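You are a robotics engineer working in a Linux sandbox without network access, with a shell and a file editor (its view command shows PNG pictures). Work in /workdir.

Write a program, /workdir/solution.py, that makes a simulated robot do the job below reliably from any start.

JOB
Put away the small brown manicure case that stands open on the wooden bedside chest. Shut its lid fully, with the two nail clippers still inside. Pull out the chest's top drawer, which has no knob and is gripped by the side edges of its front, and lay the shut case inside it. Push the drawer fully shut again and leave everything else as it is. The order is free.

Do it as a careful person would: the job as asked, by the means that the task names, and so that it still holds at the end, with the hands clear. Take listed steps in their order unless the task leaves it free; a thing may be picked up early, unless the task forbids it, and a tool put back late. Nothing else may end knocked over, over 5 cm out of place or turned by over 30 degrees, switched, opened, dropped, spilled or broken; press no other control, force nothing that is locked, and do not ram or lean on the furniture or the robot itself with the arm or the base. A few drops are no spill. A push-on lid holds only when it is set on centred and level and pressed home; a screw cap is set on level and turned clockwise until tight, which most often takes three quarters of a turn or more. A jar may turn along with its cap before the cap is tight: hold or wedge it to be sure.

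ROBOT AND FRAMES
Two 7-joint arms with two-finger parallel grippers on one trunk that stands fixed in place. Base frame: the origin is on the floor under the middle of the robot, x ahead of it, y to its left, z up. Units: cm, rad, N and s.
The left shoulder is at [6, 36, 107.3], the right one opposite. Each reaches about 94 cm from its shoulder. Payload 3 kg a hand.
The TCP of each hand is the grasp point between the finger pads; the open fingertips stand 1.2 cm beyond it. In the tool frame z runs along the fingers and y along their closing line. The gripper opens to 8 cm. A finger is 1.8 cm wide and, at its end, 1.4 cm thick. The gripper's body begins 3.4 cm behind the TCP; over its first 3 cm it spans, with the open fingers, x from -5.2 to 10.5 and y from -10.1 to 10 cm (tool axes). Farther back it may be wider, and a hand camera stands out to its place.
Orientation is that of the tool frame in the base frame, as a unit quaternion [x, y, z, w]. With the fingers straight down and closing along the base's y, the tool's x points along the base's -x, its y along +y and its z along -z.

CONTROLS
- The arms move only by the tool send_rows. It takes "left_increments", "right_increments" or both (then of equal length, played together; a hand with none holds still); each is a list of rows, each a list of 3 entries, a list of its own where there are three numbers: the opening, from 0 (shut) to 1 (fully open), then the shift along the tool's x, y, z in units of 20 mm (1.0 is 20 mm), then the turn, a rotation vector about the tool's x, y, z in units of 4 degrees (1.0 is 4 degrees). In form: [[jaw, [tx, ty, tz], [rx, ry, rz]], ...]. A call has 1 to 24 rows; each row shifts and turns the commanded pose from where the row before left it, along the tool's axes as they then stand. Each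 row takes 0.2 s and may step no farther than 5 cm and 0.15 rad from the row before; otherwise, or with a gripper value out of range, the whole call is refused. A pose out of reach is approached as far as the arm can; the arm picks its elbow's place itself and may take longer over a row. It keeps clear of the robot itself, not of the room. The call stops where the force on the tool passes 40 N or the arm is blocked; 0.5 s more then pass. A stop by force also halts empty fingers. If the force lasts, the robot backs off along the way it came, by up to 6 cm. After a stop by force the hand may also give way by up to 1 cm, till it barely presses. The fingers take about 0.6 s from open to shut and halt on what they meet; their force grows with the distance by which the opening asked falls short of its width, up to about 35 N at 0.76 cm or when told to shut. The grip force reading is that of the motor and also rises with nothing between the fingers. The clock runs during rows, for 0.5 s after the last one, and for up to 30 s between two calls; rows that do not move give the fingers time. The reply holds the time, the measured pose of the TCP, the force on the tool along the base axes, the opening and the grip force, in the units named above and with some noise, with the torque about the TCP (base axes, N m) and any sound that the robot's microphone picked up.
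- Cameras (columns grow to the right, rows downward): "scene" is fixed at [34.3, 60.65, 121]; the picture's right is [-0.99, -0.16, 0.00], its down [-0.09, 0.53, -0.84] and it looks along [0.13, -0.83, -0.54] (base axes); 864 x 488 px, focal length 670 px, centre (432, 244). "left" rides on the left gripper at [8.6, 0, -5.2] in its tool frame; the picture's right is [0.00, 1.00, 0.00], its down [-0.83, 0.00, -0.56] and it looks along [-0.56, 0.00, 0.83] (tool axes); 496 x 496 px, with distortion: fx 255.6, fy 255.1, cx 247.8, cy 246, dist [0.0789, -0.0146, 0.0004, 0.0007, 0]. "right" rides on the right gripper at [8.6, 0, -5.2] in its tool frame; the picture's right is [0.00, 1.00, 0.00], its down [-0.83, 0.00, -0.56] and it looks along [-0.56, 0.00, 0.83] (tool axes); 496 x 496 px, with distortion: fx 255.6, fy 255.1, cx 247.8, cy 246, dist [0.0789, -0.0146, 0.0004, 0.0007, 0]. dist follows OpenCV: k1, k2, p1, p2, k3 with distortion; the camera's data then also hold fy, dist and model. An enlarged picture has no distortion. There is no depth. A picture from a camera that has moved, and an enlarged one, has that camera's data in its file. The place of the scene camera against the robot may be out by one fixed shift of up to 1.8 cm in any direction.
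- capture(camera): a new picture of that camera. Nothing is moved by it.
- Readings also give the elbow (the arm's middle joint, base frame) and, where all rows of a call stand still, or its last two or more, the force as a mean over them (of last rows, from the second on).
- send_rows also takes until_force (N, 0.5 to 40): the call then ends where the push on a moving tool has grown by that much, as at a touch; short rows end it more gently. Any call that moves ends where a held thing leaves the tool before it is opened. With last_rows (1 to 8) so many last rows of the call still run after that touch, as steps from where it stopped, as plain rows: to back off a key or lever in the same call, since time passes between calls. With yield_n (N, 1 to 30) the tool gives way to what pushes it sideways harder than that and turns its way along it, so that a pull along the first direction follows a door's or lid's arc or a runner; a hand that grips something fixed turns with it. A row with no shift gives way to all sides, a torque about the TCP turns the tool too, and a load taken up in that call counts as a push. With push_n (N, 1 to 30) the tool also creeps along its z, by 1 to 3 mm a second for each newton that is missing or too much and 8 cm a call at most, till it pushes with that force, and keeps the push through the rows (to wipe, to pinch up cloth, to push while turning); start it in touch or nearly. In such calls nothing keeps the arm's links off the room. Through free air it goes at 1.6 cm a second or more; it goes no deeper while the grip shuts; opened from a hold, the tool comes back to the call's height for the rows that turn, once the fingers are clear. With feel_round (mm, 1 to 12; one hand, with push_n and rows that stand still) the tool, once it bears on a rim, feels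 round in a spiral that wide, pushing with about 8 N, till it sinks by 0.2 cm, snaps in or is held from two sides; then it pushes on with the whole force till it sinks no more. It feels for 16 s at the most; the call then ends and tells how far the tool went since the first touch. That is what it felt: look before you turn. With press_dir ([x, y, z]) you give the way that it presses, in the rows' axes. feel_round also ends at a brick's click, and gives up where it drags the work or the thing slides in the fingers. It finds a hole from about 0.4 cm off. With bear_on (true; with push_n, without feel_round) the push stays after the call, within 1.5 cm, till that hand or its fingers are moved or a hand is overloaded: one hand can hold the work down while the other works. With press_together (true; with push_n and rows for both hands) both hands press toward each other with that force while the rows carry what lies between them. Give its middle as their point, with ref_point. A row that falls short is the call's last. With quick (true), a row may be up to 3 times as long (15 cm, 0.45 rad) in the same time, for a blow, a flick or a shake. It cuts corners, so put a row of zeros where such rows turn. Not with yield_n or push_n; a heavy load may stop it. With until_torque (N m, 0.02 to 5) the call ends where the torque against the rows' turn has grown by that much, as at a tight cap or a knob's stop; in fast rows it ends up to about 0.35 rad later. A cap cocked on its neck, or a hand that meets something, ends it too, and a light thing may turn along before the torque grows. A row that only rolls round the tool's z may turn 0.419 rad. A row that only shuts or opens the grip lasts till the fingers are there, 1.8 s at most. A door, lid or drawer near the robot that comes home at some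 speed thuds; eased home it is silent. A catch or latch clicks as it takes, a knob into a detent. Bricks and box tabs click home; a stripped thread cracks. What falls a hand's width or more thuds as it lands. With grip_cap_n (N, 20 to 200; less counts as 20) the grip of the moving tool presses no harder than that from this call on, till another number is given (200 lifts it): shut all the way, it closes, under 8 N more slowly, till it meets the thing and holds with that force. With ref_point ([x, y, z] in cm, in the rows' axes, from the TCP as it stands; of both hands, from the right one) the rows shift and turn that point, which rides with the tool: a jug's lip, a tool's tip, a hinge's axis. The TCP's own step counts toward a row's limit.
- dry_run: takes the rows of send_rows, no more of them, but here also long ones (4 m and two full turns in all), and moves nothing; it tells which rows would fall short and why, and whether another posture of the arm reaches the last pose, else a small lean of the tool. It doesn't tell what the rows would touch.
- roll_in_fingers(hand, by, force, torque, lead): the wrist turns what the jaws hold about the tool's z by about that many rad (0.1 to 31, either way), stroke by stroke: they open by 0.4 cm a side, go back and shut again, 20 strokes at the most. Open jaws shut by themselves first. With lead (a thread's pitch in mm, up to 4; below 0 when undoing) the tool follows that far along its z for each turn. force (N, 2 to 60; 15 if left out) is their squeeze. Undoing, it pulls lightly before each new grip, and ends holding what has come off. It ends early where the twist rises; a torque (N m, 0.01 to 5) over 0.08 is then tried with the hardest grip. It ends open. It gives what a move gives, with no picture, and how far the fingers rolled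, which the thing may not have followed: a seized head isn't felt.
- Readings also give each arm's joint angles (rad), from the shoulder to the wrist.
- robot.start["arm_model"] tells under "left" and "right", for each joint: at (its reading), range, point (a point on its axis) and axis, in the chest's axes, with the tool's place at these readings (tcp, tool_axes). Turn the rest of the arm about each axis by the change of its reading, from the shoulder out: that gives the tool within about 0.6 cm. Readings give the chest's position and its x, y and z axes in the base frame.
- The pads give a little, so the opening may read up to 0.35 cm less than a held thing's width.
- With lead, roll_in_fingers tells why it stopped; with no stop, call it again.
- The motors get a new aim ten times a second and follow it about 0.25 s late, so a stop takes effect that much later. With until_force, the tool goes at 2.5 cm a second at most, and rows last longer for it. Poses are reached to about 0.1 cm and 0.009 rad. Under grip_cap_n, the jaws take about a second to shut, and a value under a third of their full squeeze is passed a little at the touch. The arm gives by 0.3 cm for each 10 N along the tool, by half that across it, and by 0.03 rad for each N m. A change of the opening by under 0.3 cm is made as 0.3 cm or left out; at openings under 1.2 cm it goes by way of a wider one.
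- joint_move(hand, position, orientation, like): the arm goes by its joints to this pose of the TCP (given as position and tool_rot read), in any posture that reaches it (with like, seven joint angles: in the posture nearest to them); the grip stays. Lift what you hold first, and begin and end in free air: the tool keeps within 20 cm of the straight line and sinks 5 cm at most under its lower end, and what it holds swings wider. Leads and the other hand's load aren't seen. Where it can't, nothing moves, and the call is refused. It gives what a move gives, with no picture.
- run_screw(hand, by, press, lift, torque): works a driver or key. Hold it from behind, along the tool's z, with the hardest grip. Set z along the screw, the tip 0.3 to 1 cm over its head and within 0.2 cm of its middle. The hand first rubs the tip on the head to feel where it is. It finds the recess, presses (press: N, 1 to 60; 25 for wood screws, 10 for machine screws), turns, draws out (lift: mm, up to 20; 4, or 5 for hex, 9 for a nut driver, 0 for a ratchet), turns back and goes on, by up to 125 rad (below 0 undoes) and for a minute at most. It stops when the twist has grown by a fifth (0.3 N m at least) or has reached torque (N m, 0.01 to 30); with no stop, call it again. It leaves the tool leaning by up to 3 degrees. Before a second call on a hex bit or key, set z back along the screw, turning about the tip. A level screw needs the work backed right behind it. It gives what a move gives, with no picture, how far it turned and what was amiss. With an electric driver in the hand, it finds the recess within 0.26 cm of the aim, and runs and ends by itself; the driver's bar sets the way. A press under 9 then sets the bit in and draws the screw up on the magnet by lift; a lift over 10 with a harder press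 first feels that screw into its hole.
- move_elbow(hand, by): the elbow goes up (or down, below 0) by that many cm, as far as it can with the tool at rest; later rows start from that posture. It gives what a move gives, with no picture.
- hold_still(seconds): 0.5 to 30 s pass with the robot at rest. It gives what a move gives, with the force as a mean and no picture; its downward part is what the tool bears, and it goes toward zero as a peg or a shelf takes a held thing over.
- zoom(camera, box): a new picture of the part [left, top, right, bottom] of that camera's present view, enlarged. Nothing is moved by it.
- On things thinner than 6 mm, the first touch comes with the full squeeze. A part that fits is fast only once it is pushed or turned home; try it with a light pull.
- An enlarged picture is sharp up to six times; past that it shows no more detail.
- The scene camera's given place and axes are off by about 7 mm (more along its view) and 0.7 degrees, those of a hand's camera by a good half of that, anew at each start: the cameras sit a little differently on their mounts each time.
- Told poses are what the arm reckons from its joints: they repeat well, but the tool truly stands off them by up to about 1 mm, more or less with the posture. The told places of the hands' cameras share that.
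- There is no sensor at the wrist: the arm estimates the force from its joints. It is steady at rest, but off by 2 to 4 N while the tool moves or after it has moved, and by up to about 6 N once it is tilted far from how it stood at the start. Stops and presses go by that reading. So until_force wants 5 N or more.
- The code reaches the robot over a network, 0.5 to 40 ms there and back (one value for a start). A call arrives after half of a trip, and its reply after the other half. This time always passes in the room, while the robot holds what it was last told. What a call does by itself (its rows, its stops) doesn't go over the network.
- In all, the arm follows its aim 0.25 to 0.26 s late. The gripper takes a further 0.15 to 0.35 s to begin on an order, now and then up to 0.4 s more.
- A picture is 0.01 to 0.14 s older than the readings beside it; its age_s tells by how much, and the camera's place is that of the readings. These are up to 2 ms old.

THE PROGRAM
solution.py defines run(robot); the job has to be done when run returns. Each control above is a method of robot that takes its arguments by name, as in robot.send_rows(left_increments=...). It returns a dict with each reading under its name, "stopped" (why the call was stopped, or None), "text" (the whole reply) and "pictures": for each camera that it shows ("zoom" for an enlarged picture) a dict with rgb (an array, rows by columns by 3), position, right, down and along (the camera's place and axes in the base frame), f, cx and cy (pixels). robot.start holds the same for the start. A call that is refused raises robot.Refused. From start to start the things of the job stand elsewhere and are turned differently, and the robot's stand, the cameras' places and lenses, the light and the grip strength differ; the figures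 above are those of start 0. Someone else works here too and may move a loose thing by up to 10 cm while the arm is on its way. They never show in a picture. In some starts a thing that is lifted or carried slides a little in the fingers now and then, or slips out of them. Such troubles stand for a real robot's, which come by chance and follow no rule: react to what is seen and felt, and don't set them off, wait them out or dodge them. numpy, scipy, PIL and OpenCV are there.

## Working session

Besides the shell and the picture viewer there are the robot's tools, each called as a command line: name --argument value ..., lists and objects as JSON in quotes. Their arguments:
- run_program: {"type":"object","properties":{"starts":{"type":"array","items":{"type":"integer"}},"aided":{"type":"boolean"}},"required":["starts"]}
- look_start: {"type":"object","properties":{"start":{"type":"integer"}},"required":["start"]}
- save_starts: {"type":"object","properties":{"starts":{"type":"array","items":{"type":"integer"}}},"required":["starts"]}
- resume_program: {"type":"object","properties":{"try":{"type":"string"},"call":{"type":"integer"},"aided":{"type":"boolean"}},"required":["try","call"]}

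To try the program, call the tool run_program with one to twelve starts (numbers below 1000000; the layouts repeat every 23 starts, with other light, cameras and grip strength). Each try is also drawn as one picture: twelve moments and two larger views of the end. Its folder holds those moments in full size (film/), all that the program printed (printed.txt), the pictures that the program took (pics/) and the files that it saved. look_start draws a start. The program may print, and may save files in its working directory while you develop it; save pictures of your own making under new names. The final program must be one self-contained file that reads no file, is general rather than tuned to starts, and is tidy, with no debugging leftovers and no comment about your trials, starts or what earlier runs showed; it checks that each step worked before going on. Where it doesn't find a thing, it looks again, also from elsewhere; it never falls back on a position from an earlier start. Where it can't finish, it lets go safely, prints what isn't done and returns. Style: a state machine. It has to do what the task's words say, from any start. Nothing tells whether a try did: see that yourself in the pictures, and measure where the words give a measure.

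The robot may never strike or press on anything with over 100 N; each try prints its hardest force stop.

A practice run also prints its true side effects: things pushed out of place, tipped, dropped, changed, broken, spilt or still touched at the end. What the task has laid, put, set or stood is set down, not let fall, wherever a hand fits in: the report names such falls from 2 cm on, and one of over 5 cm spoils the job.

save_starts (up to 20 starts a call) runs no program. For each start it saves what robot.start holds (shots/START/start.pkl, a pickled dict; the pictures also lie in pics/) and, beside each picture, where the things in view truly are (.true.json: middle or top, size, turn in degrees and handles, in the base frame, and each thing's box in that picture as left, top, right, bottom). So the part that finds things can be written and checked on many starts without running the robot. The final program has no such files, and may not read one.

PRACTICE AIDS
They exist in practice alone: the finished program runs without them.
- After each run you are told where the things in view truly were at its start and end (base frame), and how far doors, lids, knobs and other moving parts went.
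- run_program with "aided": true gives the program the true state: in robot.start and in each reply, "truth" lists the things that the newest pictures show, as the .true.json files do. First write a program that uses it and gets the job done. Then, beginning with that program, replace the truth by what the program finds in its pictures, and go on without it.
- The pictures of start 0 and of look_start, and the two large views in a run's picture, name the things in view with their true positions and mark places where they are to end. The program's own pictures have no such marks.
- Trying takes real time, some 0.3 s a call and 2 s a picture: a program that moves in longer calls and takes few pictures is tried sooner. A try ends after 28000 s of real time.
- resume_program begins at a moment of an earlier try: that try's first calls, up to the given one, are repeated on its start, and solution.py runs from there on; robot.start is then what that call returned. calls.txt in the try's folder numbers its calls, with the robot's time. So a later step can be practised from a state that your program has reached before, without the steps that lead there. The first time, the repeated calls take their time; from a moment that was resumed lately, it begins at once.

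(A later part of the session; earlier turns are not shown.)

View /workdir/runs/010_start8/film.png

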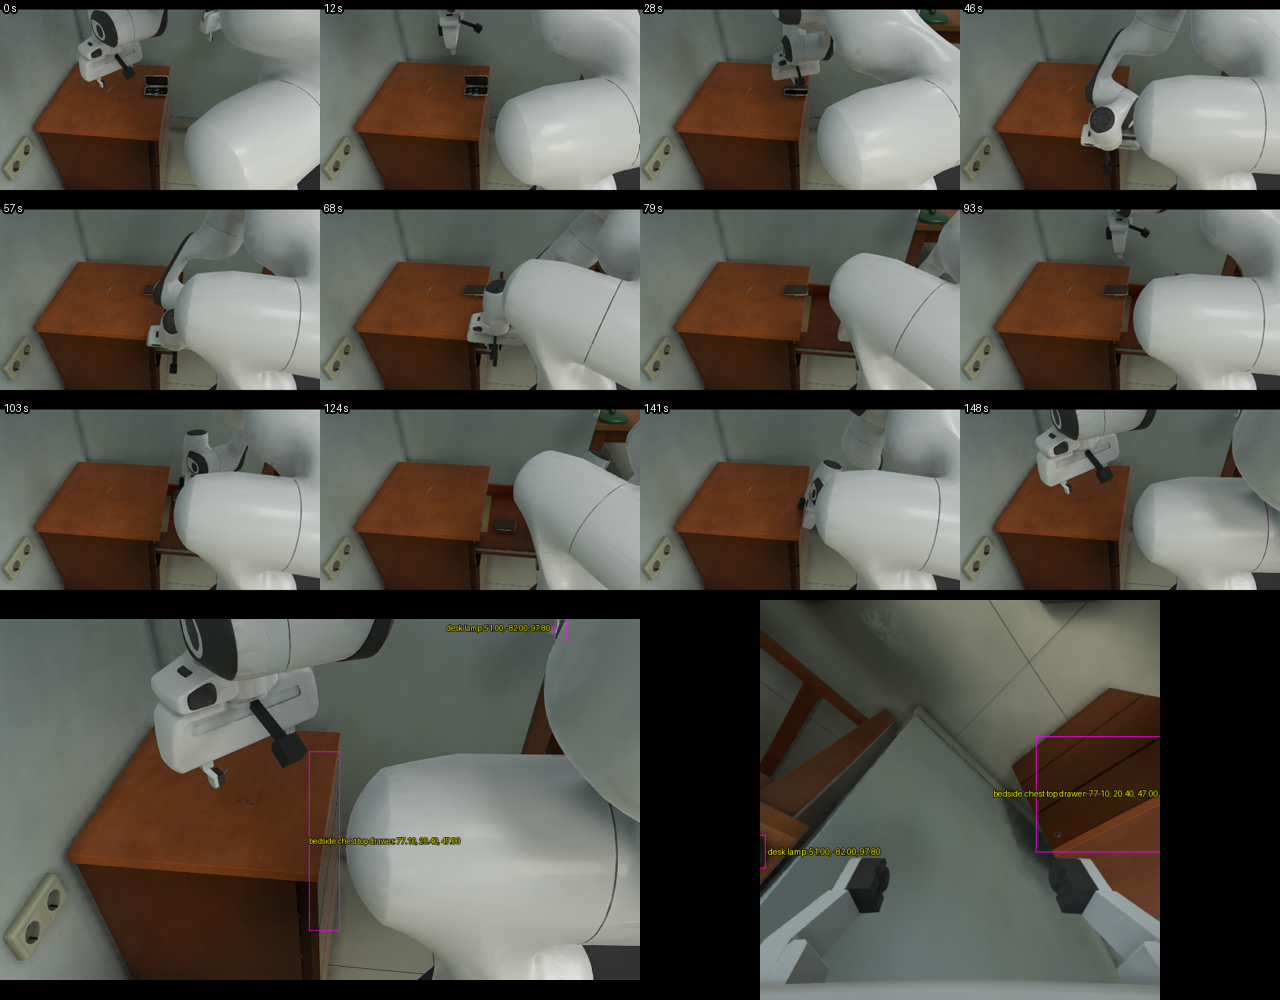

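```bash
cd /workdir/dev; ls; wc -l main.py dbg.py; sed -n 1,420p main.py
```

```text
ana.py
dbg.py
e1.py
e2.py
fake.py
geo.py
k2.py
k3.py
k4.py
kin.py
lib0.py
main.py
main_v1.py
mont.py
p_base.py
t1.py
t_chest.py
t_dims.py
t_pad.py
t_pad2.py
v1.py
v2.py
 1037 main.py
   72 dbg.py
 1109 total
"""Shuts the manicure case, lays it in the chest's top drawer and pushes the drawer home.

Lengths are in cm, angles in rad and forces in N; places are in the robot's base frame.
"""
import itertools
import math
from typing import NamedTuple

import cv2
import numpy as np
from scipy.ndimage import map_coordinates
from scipy.optimize import least_squares
from scipy.spatial.transform import Rotation

UP = np.array([0.0, 0.0, 1.0])

# The chest.
TOP_Z = 59.1
CHEST_WIDTH = 48.0
CHEST_DEPTH = 49.4
FRONT_INSET = 0.2           # the drawer's face lies this far behind the top's edge
SIDE_INSET = 0.2            # and its side edges this far inside the top's
FRONT_THICKNESS = 1.6
GROOVE_DEPTH = 1.4          # of the finger groove behind the front's side edge
DRAWER_WALL = 4.5           # from the chest's side to the drawer's inside
DRAWER_FLOOR_Z = 44.3

# The case.
CASE_LENGTH = 10.65
CASE_WIDTH = 6.25
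CASE_CORNER = 1.4
CASE_HEIGHT = 2.1
CASE_BEVEL = 0.28
HINGE_BACK = 3.2            # from the case's middle
HINGE_Z = 1.0
LID_LENGTH = HINGE_BACK + CASE_WIDTH / 2

# The arms, and their hands in tool axes.
WRIST_BACK = 20.7
WRIST_ASIDE = 8.8
MAX_STRETCH = 72.0          # from shoulder to wrist
GOOD_SLACK = 0.18           # left to the joints' ends, or as much before a dead point
LEAST_SLACK = 0.07
FULL_OPENING = 8.0
FINGERTIP = 1.2
FINGER_WIDTH = 1.8
PAD_OUTLINE = np.array([(0.84, 4.05, 0.94), (0.84, 4.96, 0.94), (0.84, 4.96, -0.54),
                        (-0.96, 4.96, -0.54), (-0.96, 4.05, -0.54)])
PAD_NORMALS = np.array([(0, 0, 1), (0, 1, 0), (0, 0.7, -0.7), (0, 0, -1)])
FINGER_PIXELS = np.array([(90, 305), (170, 305), (170, 425), (70, 500), (0, 500), (0, 390)])
PALM_ROW = 450
HAND_HULL = np.array([(x, y, z) for x, half in ((-5.2, 2.5), (-3.2, 10.2), (3.2, 10.2), (10.6, 1.5))
                      for y in (-half, half) for z in (-3.4, -10.0)])

# How the job is done.
TRAVEL_Z = TOP_Z + 14
SWING_Z = TOP_Z + 22        # where an arm may change its posture
FIRST_PULL = 7.0            # from here on, upright fingers fit behind the drawer's front
FULL_PULL = 25.0
EDGE_TOP_Z = 56.2
EDGE_OPENING = 2.8
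CLASP_OFFSET = 2.1          # the fingers take the case this far from its clasp button
GRASP_HEIGHT = FINGERTIP + 0.35
CARRY_LIFT = 2.5
SHUT_ANGLE = math.radians(6)


class Setback(Exception):
    """A step did not work; the job goes on from a new look."""


# ---------------------------------------------------------------- geometry

def heading(angle):
    return np.array([math.cos(angle), math.sin(angle), 0.0])


def unit(vector):
    return vector / np.linalg.norm(vector)


def wrap(angle):
    return (angle + math.pi) % math.tau - math.pi


def turn(axis, angle):
    return Rotation.from_rotvec(np.asarray(axis) * angle).as_matrix()


def angle_between(first, second):
    return Rotation.from_matrix(first.T @ second).magnitude()


def pointing_down(yaw, lean=0.0):
    """Tool axes with the camera looking toward `yaw` and the fingers leaning that way."""
    return turn(UP, yaw) @ turn([0, 1, 0], -lean) @ np.diag([-1.0, 1.0, -1.0])


def raised(pose, height):
    point, axes = pose
    return point + UP * max(0, height - point[2]), axes


def steps_along(start, poses, step, swing):
    """Poses on straight lines from `start` through `poses`, no farther apart than `step` and `swing`."""
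    for (point, axes), (goal, goal_axes) in zip([start, *poses], poses):
        spin = Rotation.from_matrix(axes.T @ goal_axes).as_rotvec()
        count = max(1, math.ceil(max(np.linalg.norm(goal - point) / step, np.linalg.norm(spin) / swing)))
        for share in np.arange(1, count + 1) / count:
            yield point + share * (goal - point), axes @ turn(spin, share)


def finger_lead(axes, direction):
    """How far the fingertips' foremost corner stands ahead of the TCP in this direction."""
    x, _, z = direction @ axes
    return FINGERTIP * z + FINGER_WIDTH / 2 * abs(x)


def climb(score, start, steps, halvings):
    """Pattern search for the highest score; gives that score and its place."""
    place, steps = np.array(start, float), np.array(steps, float)
    best = score(place)
    for _ in range(halvings):
        moved = True
        while moved:
            moved = False
            for step in np.vstack([np.diag(steps), -np.diag(steps)]):
                value = score(place + step) if step.any() else best
                if value > best:
                    place, best, moved = place + step, value, True
        steps /= 2
    return best, place


class Chest:
    """The chest, placed by the left front corner of its top and the heading of its depth."""

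    def __init__(self, x, y, yaw):
        self.x, self.y, self.yaw = x, y, yaw
        self.back, self.right = heading(yaw), heading(yaw - math.pi / 2)

    @classmethod
    def around(cls, x, y, yaw):
        corner = cls(x, y, yaw).at(-CHEST_DEPTH / 2, -CHEST_WIDTH / 2)
        return cls(corner[0], corner[1], yaw)

    def at(self, back, right, z=TOP_Z):
        return np.array([self.x, self.y, z]) + back * self.back + right * self.right

    def area(self, front, rear, inset, z):
        return np.array([self.at(front, inset, z), self.at(front, CHEST_WIDTH - inset, z),
                         self.at(rear, CHEST_WIDTH - inset, z), self.at(rear, inset, z)])

    def top(self, inset=0.0):
        return self.area(inset, CHEST_DEPTH - inset, inset, TOP_Z)

    def drawer_floor(self, pulled):
        return self.area(FRONT_INSET + FRONT_THICKNESS - pulled, 0, DRAWER_WALL, DRAWER_FLOOR_Z)

    def edges(self):
        """Each edge as its two ends and the normals of the two faces that meet in it."""
        top, normals = self.top(), (-self.back, self.right, self.back, -self.right)
        edges = [(top[i], top[(i + 1) % 4], UP, normals[i]) for i in range(4)]
        for right, normal in ((SIDE_INSET, -self.right), (CHEST_WIDTH - SIDE_INSET, self.right)):
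            ends = [self.at(FRONT_INSET, right, z) for z in (DRAWER_FLOOR_Z, EDGE_TOP_Z - 0.6)]
            edges.append((*ends, -self.back, normal))
        return edges


CASE_OUTLINE = np.array([
    np.sign(heading(a)[:2]) * [CASE_WIDTH / 2 - CASE_CORNER, CASE_LENGTH / 2 - CASE_CORNER]
    + CASE_CORNER * heading(a)[:2] for a in np.radians(np.arange(11.25, 360, 22.5))])
HINGE_BOX = np.array(list(itertools.product((-3.4, -3.0), (-3.0, 3.0), (0.85, 1.2))))
CLASP_BOX = np.array(list(itertools.product((3.0, 3.6), (-0.55, 0.55), (0.7, 0.95))))


class Case(NamedTuple):
    """The case: its middle, the heading from hinge to clasp, the lid's angle, what it stands on."""
    x: float
    y: float
    yaw: float
    lid: float
    floor: float

    @property
    def middle(self):
        return np.array([self.x, self.y, self.floor])

    def parts(self):
        """Points that span the tray, the lid, the hinge and the clasp button."""
        def ring(z, inset):
            size = np.array([CASE_WIDTH, CASE_LENGTH])
            return np.column_stack([CASE_OUTLINE * (1 - 2 * inset / size), np.full(len(CASE_OUTLINE), z)])

        hinge = np.array([-HINGE_BACK, 0, HINGE_Z])
        tray = np.vstack([ring(0.1, CASE_BEVEL), ring(HINGE_Z, 0)])
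        lid = np.vstack([ring(HINGE_Z, 0), ring(CASE_HEIGHT, CASE_BEVEL)])
        lid = (lid - hinge) @ turn([0, 1, 0], -self.lid).T + hinge
        axes = turn(UP, self.yaw)
        return [part @ axes.T + self.middle for part in (tray, lid, HINGE_BOX, CLASP_BOX)]


# ---------------------------------------------------------------- seeing

def polygon_mask(shape, pixels):
    mask = np.zeros(shape, np.uint8)
    corners = np.round(np.clip(pixels, -3e4, 3e4) * 16).astype(np.int32)
    return cv2.fillConvexPoly(mask, cv2.convexHull(corners), 1, shift=4) > 0


def wide_parts(mask, width):
    disc = cv2.getStructuringElement(cv2.MORPH_ELLIPSE, (width, width))
    return cv2.morphologyEx(mask.astype(np.uint8), cv2.MORPH_OPEN, disc)


def sample(image, pixels):
    return map_coordinates(image.astype(np.float32, copy=False),
                           [pixels[..., 1], pixels[..., 0]], order=1)


class View:
    """A picture without distortion, with its camera. Hand pictures are taken with open jaws."""

    def __init__(self, picture, shift=0.0):
        self.on_hand = "dist" in picture
        self.focal = np.array([picture["f"], picture.get("fy", picture["f"])])
        self.centre = np.array([picture["cx"], picture["cy"]])
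        self.eye = np.asarray(picture["position"], float) + shift
        self.axes = np.array([picture["right"], picture["down"], picture["along"]], float)
        rgb = np.ascontiguousarray(picture["rgb"])
        self.shape = rgb.shape[:2]
        self.seen = np.ones(self.shape, bool)
        self.clear = self.seen
        if self.on_hand:
            lens = np.eye(3)
            lens[:2] = np.column_stack([np.diag(self.focal), self.centre])
            dist = np.asarray(picture["dist"], float)
            rgb = cv2.undistort(rgb, lens, dist)
            inside = cv2.undistort(self.seen.astype(np.uint8), lens, dist)
            self.seen = cv2.erode(inside, np.ones((5, 5), np.uint8)) > 0
            self.clear = self.seen.copy()
            self.clear[PALM_ROW:] = False
            for finger in (FINGER_PIXELS, FINGER_PIXELS * [-1, 1] + [self.shape[1], 0]):
                self.clear &= ~polygon_mask(self.shape, finger)
        self.rgb = cv2.GaussianBlur(rgb.astype(np.float32), (0, 0), 0.8) + 6
        self.redness = np.log(self.rgb[..., 0] / self.rgb[..., 1])

    def project(self, points):
        local = (points - self.eye) @ self.axes.T
        return local[..., :2] / np.maximum(local[..., 2:], 0.5) * self.focal + self.centre

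    def on_level(self, pixel, z):
        ray = np.append((pixel - self.centre) / self.focal, 1) @ self.axes
        return self.eye + ray * (z - self.eye[2]) / ray[2]

    def mask(self, points, shrink=1):
        shape = self.shape[0] // shrink, self.shape[1] // shrink
        return polygon_mask(shape, (self.project(points) + 0.5) / shrink - 0.5)


def shrunk(image, shrink):
    size = image.shape[1] // shrink, image.shape[0] // shrink
    return cv2.resize(image.astype(np.float32), size, interpolation=cv2.INTER_AREA)


def camera_shift(view, position, axes):
    """How far a hand camera sits off its told place (tool axes), from the dark finger pads.

    Gives how well the pads' outline matched, and the shift.
    """
    points = np.vstack([np.linspace(a, b, 8)[1:-1] for a, b in zip(PAD_OUTLINE, PAD_OUTLINE[1:])])
    normals = np.repeat(PAD_NORMALS, 6, axis=0)
    points, normals = (np.vstack([half, half * [1, -1, 1]]) for half in (points, normals))
    brightness = np.log(view.rgb.max(axis=2))

    def contrast(shift, width):
        outer, inner = (
            sample(brightness, view.project((points + side * normals - shift[..., None, :]) @ axes.T + position))
            for side in (width, -width))
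        return np.tanh((outer - inner) / 0.8).mean(axis=-1)

    grid = np.array(list(itertools.product(np.linspace(-1.2, 1.2, 21), repeat=3)))
    start = grid[np.argmax(contrast(grid, 0.12))]
    return climb(lambda shift: contrast(shift, 0.06), start, (0.06, 0.06, 0.06), 4)


def drawer_gaps(chest, views):
    """How clearly dark lines between drawers run across the face taken for the front."""
    face = np.array([[chest.at(0, right * CHEST_WIDTH, z) for right in np.linspace(0.2, 0.8, 60)]
                     for z in np.arange(10, 52, 0.25)])
    best = 0.0
    for view in views:
        if unit(face.mean(axis=(0, 1)) - view.eye) @ chest.back < 0.15:
            continue
        pixels = view.project(face)
        wood = (sample(view.clear & (view.redness > 0.2), pixels) > 0.5).astype(np.uint8)
        brightness = cv2.blur(np.log(sample(view.rgb[..., 0], pixels) + 1), (9, 1))
        lines = cv2.morphologyEx(brightness, cv2.MORPH_BLACKHAT, np.ones((11, 1), np.uint8))
        lines *= cv2.erode(wood, np.ones((13, 5), np.uint8))
        best = max(best, np.median(lines.max(axis=0)))
    return best


def find_chest(views):
    """Places the chest to a few cm by its red-brown outline; None if it isn't in the views."""
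    shrink, maps = 4, []
    for view in views:
        wood = np.clip((view.redness - 0.3) / 0.15, 0, 1) * view.seen
        other = (1 - wood) * view.clear
        # The arms may hide the chest from the scene camera, so its misses count for little.
        trust, miss = (1.0, 0.9) if view.on_hand else (0.4, 0.08)
        maps.append((view, shrunk(trust * (wood - 0.1 * other), shrink), shrunk(miss * other, shrink)))

    def score(place):
        top = Chest.around(*place).top()
        body = np.vstack([top, top * [1, 1, 0]])
        return sum(gain[view.mask(body, shrink)].sum() - loss[view.mask(top, shrink)].sum()
                   for view, gain, loss in maps)

    grid = itertools.product(range(50, 120, 7), range(-77, 78, 7), np.radians(range(-30, 60, 15)))
    fits = [climb(score, seed, (4, 4, 0.1), 5) for seed in sorted(grid, key=score)[-10:]]
    best, (x, y, yaw) = max(fits, key=lambda fit: fit[0])
    if best < 1000:
        return None
    turns = [Chest.around(x, y, wrap(yaw + quarter * math.pi / 2)) for quarter in range(4)]
    away = unit(np.array([x, y, 0.0]))
    return max(turns, key=lambda chest: drawer_gaps(chest, views) + 0.2 * chest.back @ away)


def edge_points(chest, view, reach):
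    """Where wood ends within `reach` of the chest's outline: (edge's index, pixels) pairs."""
    warmth = view.rgb[..., 0] - view.rgb[..., 1]
    found = []
    for index, (start, end, *faces) in enumerate(chest.edges()):
        heights = [(view.eye - start) @ face for face in faces]
        if min(heights) > -1 or max(heights) < 1:
            continue
        along = unit(np.subtract(*view.project(np.array([end, start]))))
        pixels = []
        for point in np.linspace(start, end, 60)[2:-2]:
            depth = (point - view.eye) @ view.axes[2]
            if depth < 3:
                continue
            middle, outside = view.project(np.array([point, point + 0.1 * sum(faces)]))
            across = np.array([-along[1], along[0]])
            across *= np.sign(across @ (outside - middle))
            span = int(reach * view.focal[0] / depth) + 5
            line = middle + np.arange(-span, span + 1)[:, None] * across
            clear, redness = sample(view.clear, line) > 0.99, sample(view.redness, line)
            ends = [i for i in range(4, len(line) - 4) if clear[i - 4:i + 5].all()
                    and redness[i - 4:i - 1].min() > 0.35 and redness[i + 2:i + 5].max() < 0.2
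                    and redness[i] < 0.3 <= redness[i - 1]]
            if ends:
                window = line[ends[-1] - 4:ends[-1] + 5]
                profile = sample(warmth, window)
                share = np.clip((profile - profile[-2:].mean()) / (profile[:2].mean() - profile[-2:].mean()), 0, 1)
                pixels.append(window[0] + (share.sum() - 0.5) * across)
        if len(pixels) >= 4:
            found.append((index, np.array(pixels)))
    return found


def fit_chest(chest, views, reaches, leeway):
    """Fits the chest's outline to the wood's edges, with this much leeway in x, y and yaw.

    Gives the chest and the indices of the edges that agree with it.
    """
    agreeing = set()
    for reach in reaches:
        found = [(view, *edge) for view in views for edge in edge_points(chest, view, reach)]
        before = np.array([chest.x, chest.y, chest.yaw])

        def misses(place):
            edges, result = Chest(*place).edges(), []
            for view, index, pixels in found:
                plane = view.axes @ np.cross(*(end - view.eye for end in edges[index][:2]))
                offsets = (pixels - view.centre) / view.focal @ plane[:2] + plane[2]
                result.append(offsets / np.linalg.norm(plane[:2] / view.focal))
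            return result

        def residuals(step):
            return np.concatenate([step, *misses(before + step * leeway)])

        place = before + least_squares(residuals, np.zeros(3), loss="soft_l1").x * leeway
        agreeing = {index for (_, index, _), miss in zip(found, misses(place)) if np.median(abs(miss)) < 5}
        chest = Chest(*place)
    return chest, agreeing


def case_evidence(view, surface):
    """Per pixel of a wooden surface: toward 1 for the case, toward -1 for the rest, 0 if unseen."""
    region = view.mask(surface) & view.clear
    if region.sum() < 2000:
        return np.zeros(view.shape, np.float32)
    brightness = view.rgb[..., 0] / np.median(view.rgb[..., 0][region])
    grey = (0.68 - view.redness / max(np.median(view.redness[region]), 0.4)) / 0.12
    dark = (0.3 - brightness) / 0.08
    # Paper and glare are grey like the case, but pale over a wider patch than its metal parts.
    pale = wide_parts((brightness > 0.8) & (grey > -0.8), 15)
    evidence = np.clip(np.maximum(grey, dark), -1, 1)
    return np.where(pale, np.minimum(evidence, -0.3), evidence) * region


def fit_case(views, surface, guess=None):
    """Fits the case's outline to what is not wood on a surface, near `guess` if there is one.

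    Gives the case and the overlap of the two outlines, or None and 0.
    """
    floor, shrink = surface[0, 2], 2
    evidence = [case_evidence(view, surface) for view in views]
    maps = [shrunk(image, shrink) for image in evidence]

    def outlines(place, shrink):
        parts = Case(*place, floor).parts()
        return [np.logical_or.reduce([view.mask(part, shrink) for part in parts]) for view in views]

    def score(place, maps=maps, shrink=shrink):
        if not 0 <= place[3] <= math.pi:
            return -math.inf
        return sum(image[outline].sum() for image, outline in zip(maps, outlines(place, shrink)))
```

```bash
cd /workdir/dev; sed -n 420,760p main.py
```

```text
        return sum(image[outline].sum() for image, outline in zip(maps, outlines(place, shrink)))

    if guess is not None:
        seeds = [guess[:4]]
    else:
        seeds = []
        for view, image in zip(views, evidence):
            _, _, stats, middles = cv2.connectedComponentsWithStats(wide_parts(image > 0, 7))
            for blob in np.argsort(-stats[1:, cv2.CC_STAT_AREA])[:2] + 1:
                for yaw, lid in itertools.product(np.radians(range(0, 360, 20)), (0.0, 0.8, 1.5, 2.2)):
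                    bulk = np.vstack(Case(0, 0, yaw, lid, floor).parts()[:2]).mean(axis=0)
                    x, y, _ = view.on_level(middles[blob], bulk[2]) - bulk
                    seeds.append((x, y, yaw, lid))
        seeds = sorted(seeds, key=score)[-12:]
    if not seeds:
        return None, 0.0
    _, place = max((climb(score, seed, (0.8, 0.8, 0.16, 0.16), 3) for seed in seeds), key=lambda fit: fit[0])
    _, place = climb(lambda place: score(place, evidence, 1), place, (0.2, 0.2, 0.04, 0.08), 4)

    both = either = 0
    for image, outline in zip(evidence, outlines(place, 1)):
        near = cv2.dilate(outline.astype(np.uint8), np.ones((21, 21), np.uint8)) > 0
        both += (outline & (image > 0)).sum()
        either += (outline & (image != 0) | near & (image > 0)).sum()
    return (Case(*place, floor), both / either) if both > 800 else (None, 0.0)


# ---------------------------------------------------------------- moving

class Linkage:
    """An arm's joints. The arm follows rows with the least joint motion, which is foreseen here."""

    LEVER = 30.0            # weighs a turn of the tool against a shift

    def __init__(self, model, origin):
        self.zero = np.array(model["at"])
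        self.low, self.high = np.transpose(model["range"])
        self.points = np.add(model["point"], origin)
        self.spindles = np.array([unit(np.array(axis)) for axis in model["axis"]])
        self.tcp = np.add(model["tcp"], origin)
        self.tool_axes = Rotation.from_matrix(np.transpose(model["tool_axes"])).as_matrix()

    def forward(self, joints):
        """The tool's pose, and how it moves with each joint."""
        axes, shift, points, spindles = np.eye(3), np.zeros(3), [], []
        turns = Rotation.from_rotvec(self.spindles * (joints - self.zero)[:, None]).as_matrix()
        for point, spindle, turned in zip(self.points, self.spindles, turns):
            points.append(axes @ point + shift)
            spindles.append(axes @ spindle)
            axes = axes @ turned
            shift = points[-1] - axes @ point
        tcp = axes @ self.tcp + shift
        rates = np.hstack([np.cross(spindles, tcp - np.array(points)), self.LEVER * np.array(spindles)])
        return (tcp, axes @ self.tool_axes), rates.T

    def solve(self, joints, pose, rounds):
        """The joints near these that reach the pose, and their slack (below 0 if they don't)."""
        for _ in range(rounds):
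            (point, axes), rates = self.forward(joints)
            miss = np.append(pose[0] - point, self.LEVER * Rotation.from_matrix(pose[1] @ axes.T).as_rotvec())
            if np.linalg.norm(miss) < 0.05:
                agility = np.linalg.svd(rates, compute_uv=False)[-1] / 20
                return joints, min(agility, *(joints - self.low), *(self.high - joints))
            step = rates.T @ np.linalg.solve(rates @ rates.T + 0.05 * np.eye(6), miss)
            joints = joints + step * min(1, 0.3 / abs(step).max())
        return joints, -1.0

    def follow(self, joints, poses):
        """The joints at the end of a way, and their least slack along it."""
        least = math.inf
        for pose in steps_along(self.forward(joints)[0], poses, 2.5, 0.12):
            joints, slack = self.solve(joints, pose, 6)
            least = min(least, slack)
            if least < 0:
                break
        return joints, least

    def postures(self, pose):
        """Joints that reach the pose, with the elbow up or swung in toward the robot's middle."""
        x, y, _ = pose[0] - self.points[0]
        bearing, found = math.atan2(y, x) * self.spindles[0, 2], []
        middle = (self.low[6] + self.high[6]) / 2
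        for swing, roll in itertools.product((0, 0.3, 0.6, 0.9), (0, 1.8, -1.8)):
            joints, _ = self.solve(np.array([bearing + swing, 1.0, -swing, 1.8, roll, 0.6, middle]), pose, 40)
            joints[6] = middle + wrap(joints[6] - middle)
            joints, slack = self.solve(joints, pose, 1)
            if slack > LEAST_SLACK and joints[2] < 0.3 and all(abs(joints - old).max() > 0.15 for old in found):
                found.append(joints)
        return found


class Plan(NamedTuple):
    """A way for an arm, with the posture to begin it in (None where plain rows lead there)."""
    arm: "Arm"
    way: list
    posture: np.ndarray
    slack: float


class Arm:
    """One arm: moves along poses, each a pair of the TCP's place and the tool's axes."""

    def __init__(self, robot, name):
        self.robot, self.name = robot, name
        self.linkage = Linkage(robot.start["arm_model"][name], robot.start["chest position"])
        self.shoulder = self.linkage.points[0]
        self.read(robot.start)
        self.aim = self.position, self.axes
        self.jaw = min(self.opening / FULL_OPENING, 1.0)
        self.pad_match, self.camera_shift = 0.3, np.zeros(3)

    def read(self, reply):
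        self.position = np.array(reply[self.name + "_position"], float)
        self.axes = Rotation.from_quat(reply[self.name + "_tool_rot"]).as_matrix()
        self.joints = np.array(reply[self.name + "_joint angles"], float)
        self.opening = reply[self.name + "_opening"]

    def bearing(self, point):
        x, y, _ = point - self.shoulder
        return math.atan2(y, x)

    def within_stretch(self, pose):
        x, y, z = (pose[0] - self.shoulder) @ pose[1]
        return math.hypot(z - WRIST_BACK, math.hypot(x, y) - WRIST_ASIDE) < MAX_STRETCH

    def arrive(self, reply, aim):
        """Takes in the reply to a move; gives why the arm stopped short of its aim, or None."""
        self.read(reply)
        if reply["stopped"] or np.linalg.norm(self.position - aim[0]) > 1:
            self.aim = self.position, self.axes
            return reply["stopped"] or "it fell short"
        self.aim = aim
        return None

    def play(self, poses, step, swing=0.12, **options):
        """Moves along the poses; gives why the arm stopped short, or None."""
        aims = list(steps_along(self.aim, poses, step, swing))
        for first in range(0, len(aims), 24):
            batch, rows = aims[first:first + 24], []
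            for (point, axes), (goal, goal_axes) in zip([self.aim, *batch], batch):
                spin = Rotation.from_matrix(axes.T @ goal_axes).as_rotvec()
                rows.append([self.jaw, ((goal - point) @ axes / 2).tolist(), (np.degrees(spin) / 4).tolist()])
            stopped = self.arrive(self.robot.send_rows(**{self.name + "_increments": rows}, **options), batch[-1])
            if stopped:
                return stopped
        return None

    def move(self, *poses, step=3.5, **options):
        """A move that has to run to its end."""
        stopped = self.play(poses, step, **options)
        if stopped:
            raise Setback(f"the {self.name} arm stopped: {stopped}")

    def shift(self, offset, **options):
        self.move((self.aim[0] + offset, self.aim[1]), **options)

    def feel(self, offset, force, step=0.2):
        """Creeps by `offset`; True if it touched something on the way."""
        return self.play([(self.aim[0] + offset, self.aim[1])], step, until_force=force) is not None

    def set_jaws(self, opening):
        self.jaw = opening / FULL_OPENING
        self.play([self.aim], 1)

    def route(self, pose):
        """Up, and across to above `pose` with the wrist turning through its middle range."""
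        poses = [raised(self.aim, TRAVEL_Z), raised(pose, TRAVEL_Z)]
        if angle_between(self.aim[1], pose[1]) > 2.2:
            middle = (poses[0][0] + poses[1][0]) / 2
            poses.insert(1, (middle, pointing_down(self.bearing(middle))))
        return poses

    def plan(self, way):
        """The best posture for a way: the one that rows lead to, if that leaves slack enough."""
        plan = Plan(self, way, None, -1.0)
        if not all(map(self.within_stretch, way)):
            return plan
        joints, slack = self.linkage.follow(self.joints, self.route(way[0]))
        if slack > LEAST_SLACK:
            plan = plan._replace(slack=self.linkage.follow(joints, way)[1])
        if plan.slack < GOOD_SLACK:
            for posture in self.linkage.postures(raised(way[0], SWING_Z)):
                _, slack = self.linkage.follow(posture, way)
                if slack > plan.slack + 0.03:
                    plan = Plan(self, way, posture, slack)
        return plan

    def begin(self, plan):
        """Goes with open jaws to the first pose of a plan's way."""
        self.jaw, pose = 1.0, plan.way[0]
        if plan.posture is None:
            self.move(*self.route(pose), pose)
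        else:
            self.play([raised(self.aim, SWING_Z)], 3.5)
            if self.position[2] < TRAVEL_Z - 5:
                raise Setback(f"the {self.name} hand does not come up")
            point, axes = over = raised(pose, SWING_Z)
            reply = self.robot.joint_move(hand=self.name, position=point.tolist(), like=plan.posture.tolist(),
                                          orientation=Rotation.from_matrix(axes).as_quat().tolist())
            if self.arrive(reply, over):
                raise Setback(f"the {self.name} arm did not get into its posture")
            self.move(pose)
        if np.linalg.norm(self.position - pose[0]) > 0.2 or angle_between(self.axes, pose[1]) > 0.015:
            self.aim = self.position, self.axes
            self.move(pose)

    def view(self, picture):
        """The hand camera's picture, with the camera where the finger pads say it is."""
        if self.pad_match < 0.65 and self.opening > FULL_OPENING - 0.1:
            match, shift = camera_shift(View(picture), self.position, self.axes)
            if match > self.pad_match:
                self.pad_match, self.camera_shift = match, shift
        return View(picture, self.axes @ self.camera_shift)

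    def look(self):
        return self.view(self.robot.capture(camera=self.name)["pictures"][self.name])


def best_plan(plans, enough=GOOD_SLACK):
    """The first plan with slack enough, else the best one that will do, else None."""
    best = None
    for plan in plans:
        if plan.slack >= enough:
            return plan
        if plan.slack > (best.slack if best else LEAST_SLACK):
            best = plan
    return best


# ---------------------------------------------------------------- the job

class Job:
    """The state machine. Each state is a method that gives the next state, or None at the end."""

    TRIES = {"survey": 4, "inspect": 24, "shut_lid": 5, "drag_case": 4, "open_drawer": 6,
             "pick_case": 7, "lay_case": 7, "shut_drawer": 4}

    def __init__(self, robot):
        self.robot = robot
        self.arms = [Arm(robot, "left"), Arm(robot, "right")]
        pictures = robot.start["pictures"]
        self.room_views = [View(pictures["scene"])] + [arm.view(pictures[arm.name]) for arm in self.arms]
        self.tries = dict.fromkeys(self.TRIES, 0)
        self.chest = self.case = self.arm = self.carry = None
        self.pulled = 0.0           # how far the drawer stands out
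        self.pressed = False        # the lid has been pressed home
        self.laid = False           # the case has been set down in the drawer

    def run(self):
        state = self.survey
        while state is not None:
            self.tries[state.__name__] += 1
            if self.tries[state.__name__] > self.TRIES[state.__name__]:
                break
            try:
                state = state()
            except (Setback, self.robot.Refused) as trouble:
                print(f"{state.__name__}: {trouble}")
                state = self.inspect if self.chest else self.survey
        self.finish()

    # -- arms

    def park(self, arm):
        """Draws an arm back toward its shoulder, clear of whatever stands to the chest's right."""
        def outside(point):
            return (point - self.chest.at(0, CHEST_WIDTH)) @ self.chest.right if self.chest else 0

        for bearing in np.radians(range(0, 50, 5)):
            point = arm.shoulder + 38 * heading(bearing) - 15 * UP
            if outside(point) < 1:
                break
        if np.linalg.norm(arm.aim[0] - point) > 3:
            arm.begin(arm.plan([(point, pointing_down(bearing))]))

    def begin(self, plan):
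        """Parks the other arm and goes to where the plan's way begins."""
        if plan is None:
            raise Setback("the place is out of reach")
        for arm in self.arms:
            if arm is not plan.arm:
                self.park(arm)
        self.arm = plan.arm
        self.arm.begin(plan)
        return self.arm

    def arms_near(self, point):
        return sorted(self.arms, key=lambda arm: np.linalg.norm(point - arm.shoulder))

    def drawer_clearance(self, point, axes):
        """The least gap between the hand at this pose and the walls of the open drawer."""
        floor = self.chest.drawer_floor(self.pulled)
        hull = HAND_HULL @ axes.T + point
        near, far = hull - floor[0], floor[2] - hull
        return min((gap @ way).min() for gap in (near, far) for way in (self.chest.back, self.chest.right))

    # -- looking

    def views_from(self, point, swings):
        """Views with the wrist swung this way and that, at `point` or as near as an arm comes."""
        arm = self.arms_near(point)[0]
        bearing, views = arm.bearing(point), []
        for swing in swings:
            axes = pointing_down(bearing + swing)
            self.begin(best_plan(arm.plan([(point - short * heading(bearing), axes)]) for short in range(0, 40, 2)))
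            views.append(arm.look())
        return views

    def top_views(self, back):
        return self.views_from(self.chest.at(back, CHEST_WIDTH / 2, TOP_Z + 24), (-1.2, 1.2))

    def drawer_views(self):
        return self.views_from(self.chest.at(-self.pulled / 2, CHEST_WIDTH / 2, TRAVEL_Z), (-0.9, 0.9))

    def surface(self, floor):
        return self.chest.top(0.4) if floor == TOP_Z else self.chest.drawer_floor(self.pulled)

    def case_in(self, views, floor, guess=None):
        """The case on this floor, if the views show it well."""
        case, overlap = fit_case(views, self.surface(floor), guess)
        if overlap < 0.85 and guess is not None:
            return self.case_in(views, floor)
        return case if overlap > 0.75 else None

    def close_look(self):
        """Looks at the case from two sides, where it was seen last."""
        point = self.case.middle * [1, 1, 0] + UP * TRAVEL_Z
        return self.case_in(self.views_from(point, (0.6, -0.6)), self.case.floor)

    def confirm_case(self):
        """A last look before touching the case: it has to lie where the move was planned for."""
        before = self.case
        now = self.case_in([self.arm.look()], before.floor, before)
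        if now is None:
            raise Setback("the case is no longer in view")
        if np.linalg.norm(now.middle - before.middle) > 1 or abs(wrap(2 * (now.yaw - before.yaw))) > 0.2:
            self.case = now
            raise Setback("the case has been moved")
        return now._replace(yaw=before.yaw + wrap(2 * (now.yaw - before.yaw)) / 2, lid=before.lid)

    # -- states
```

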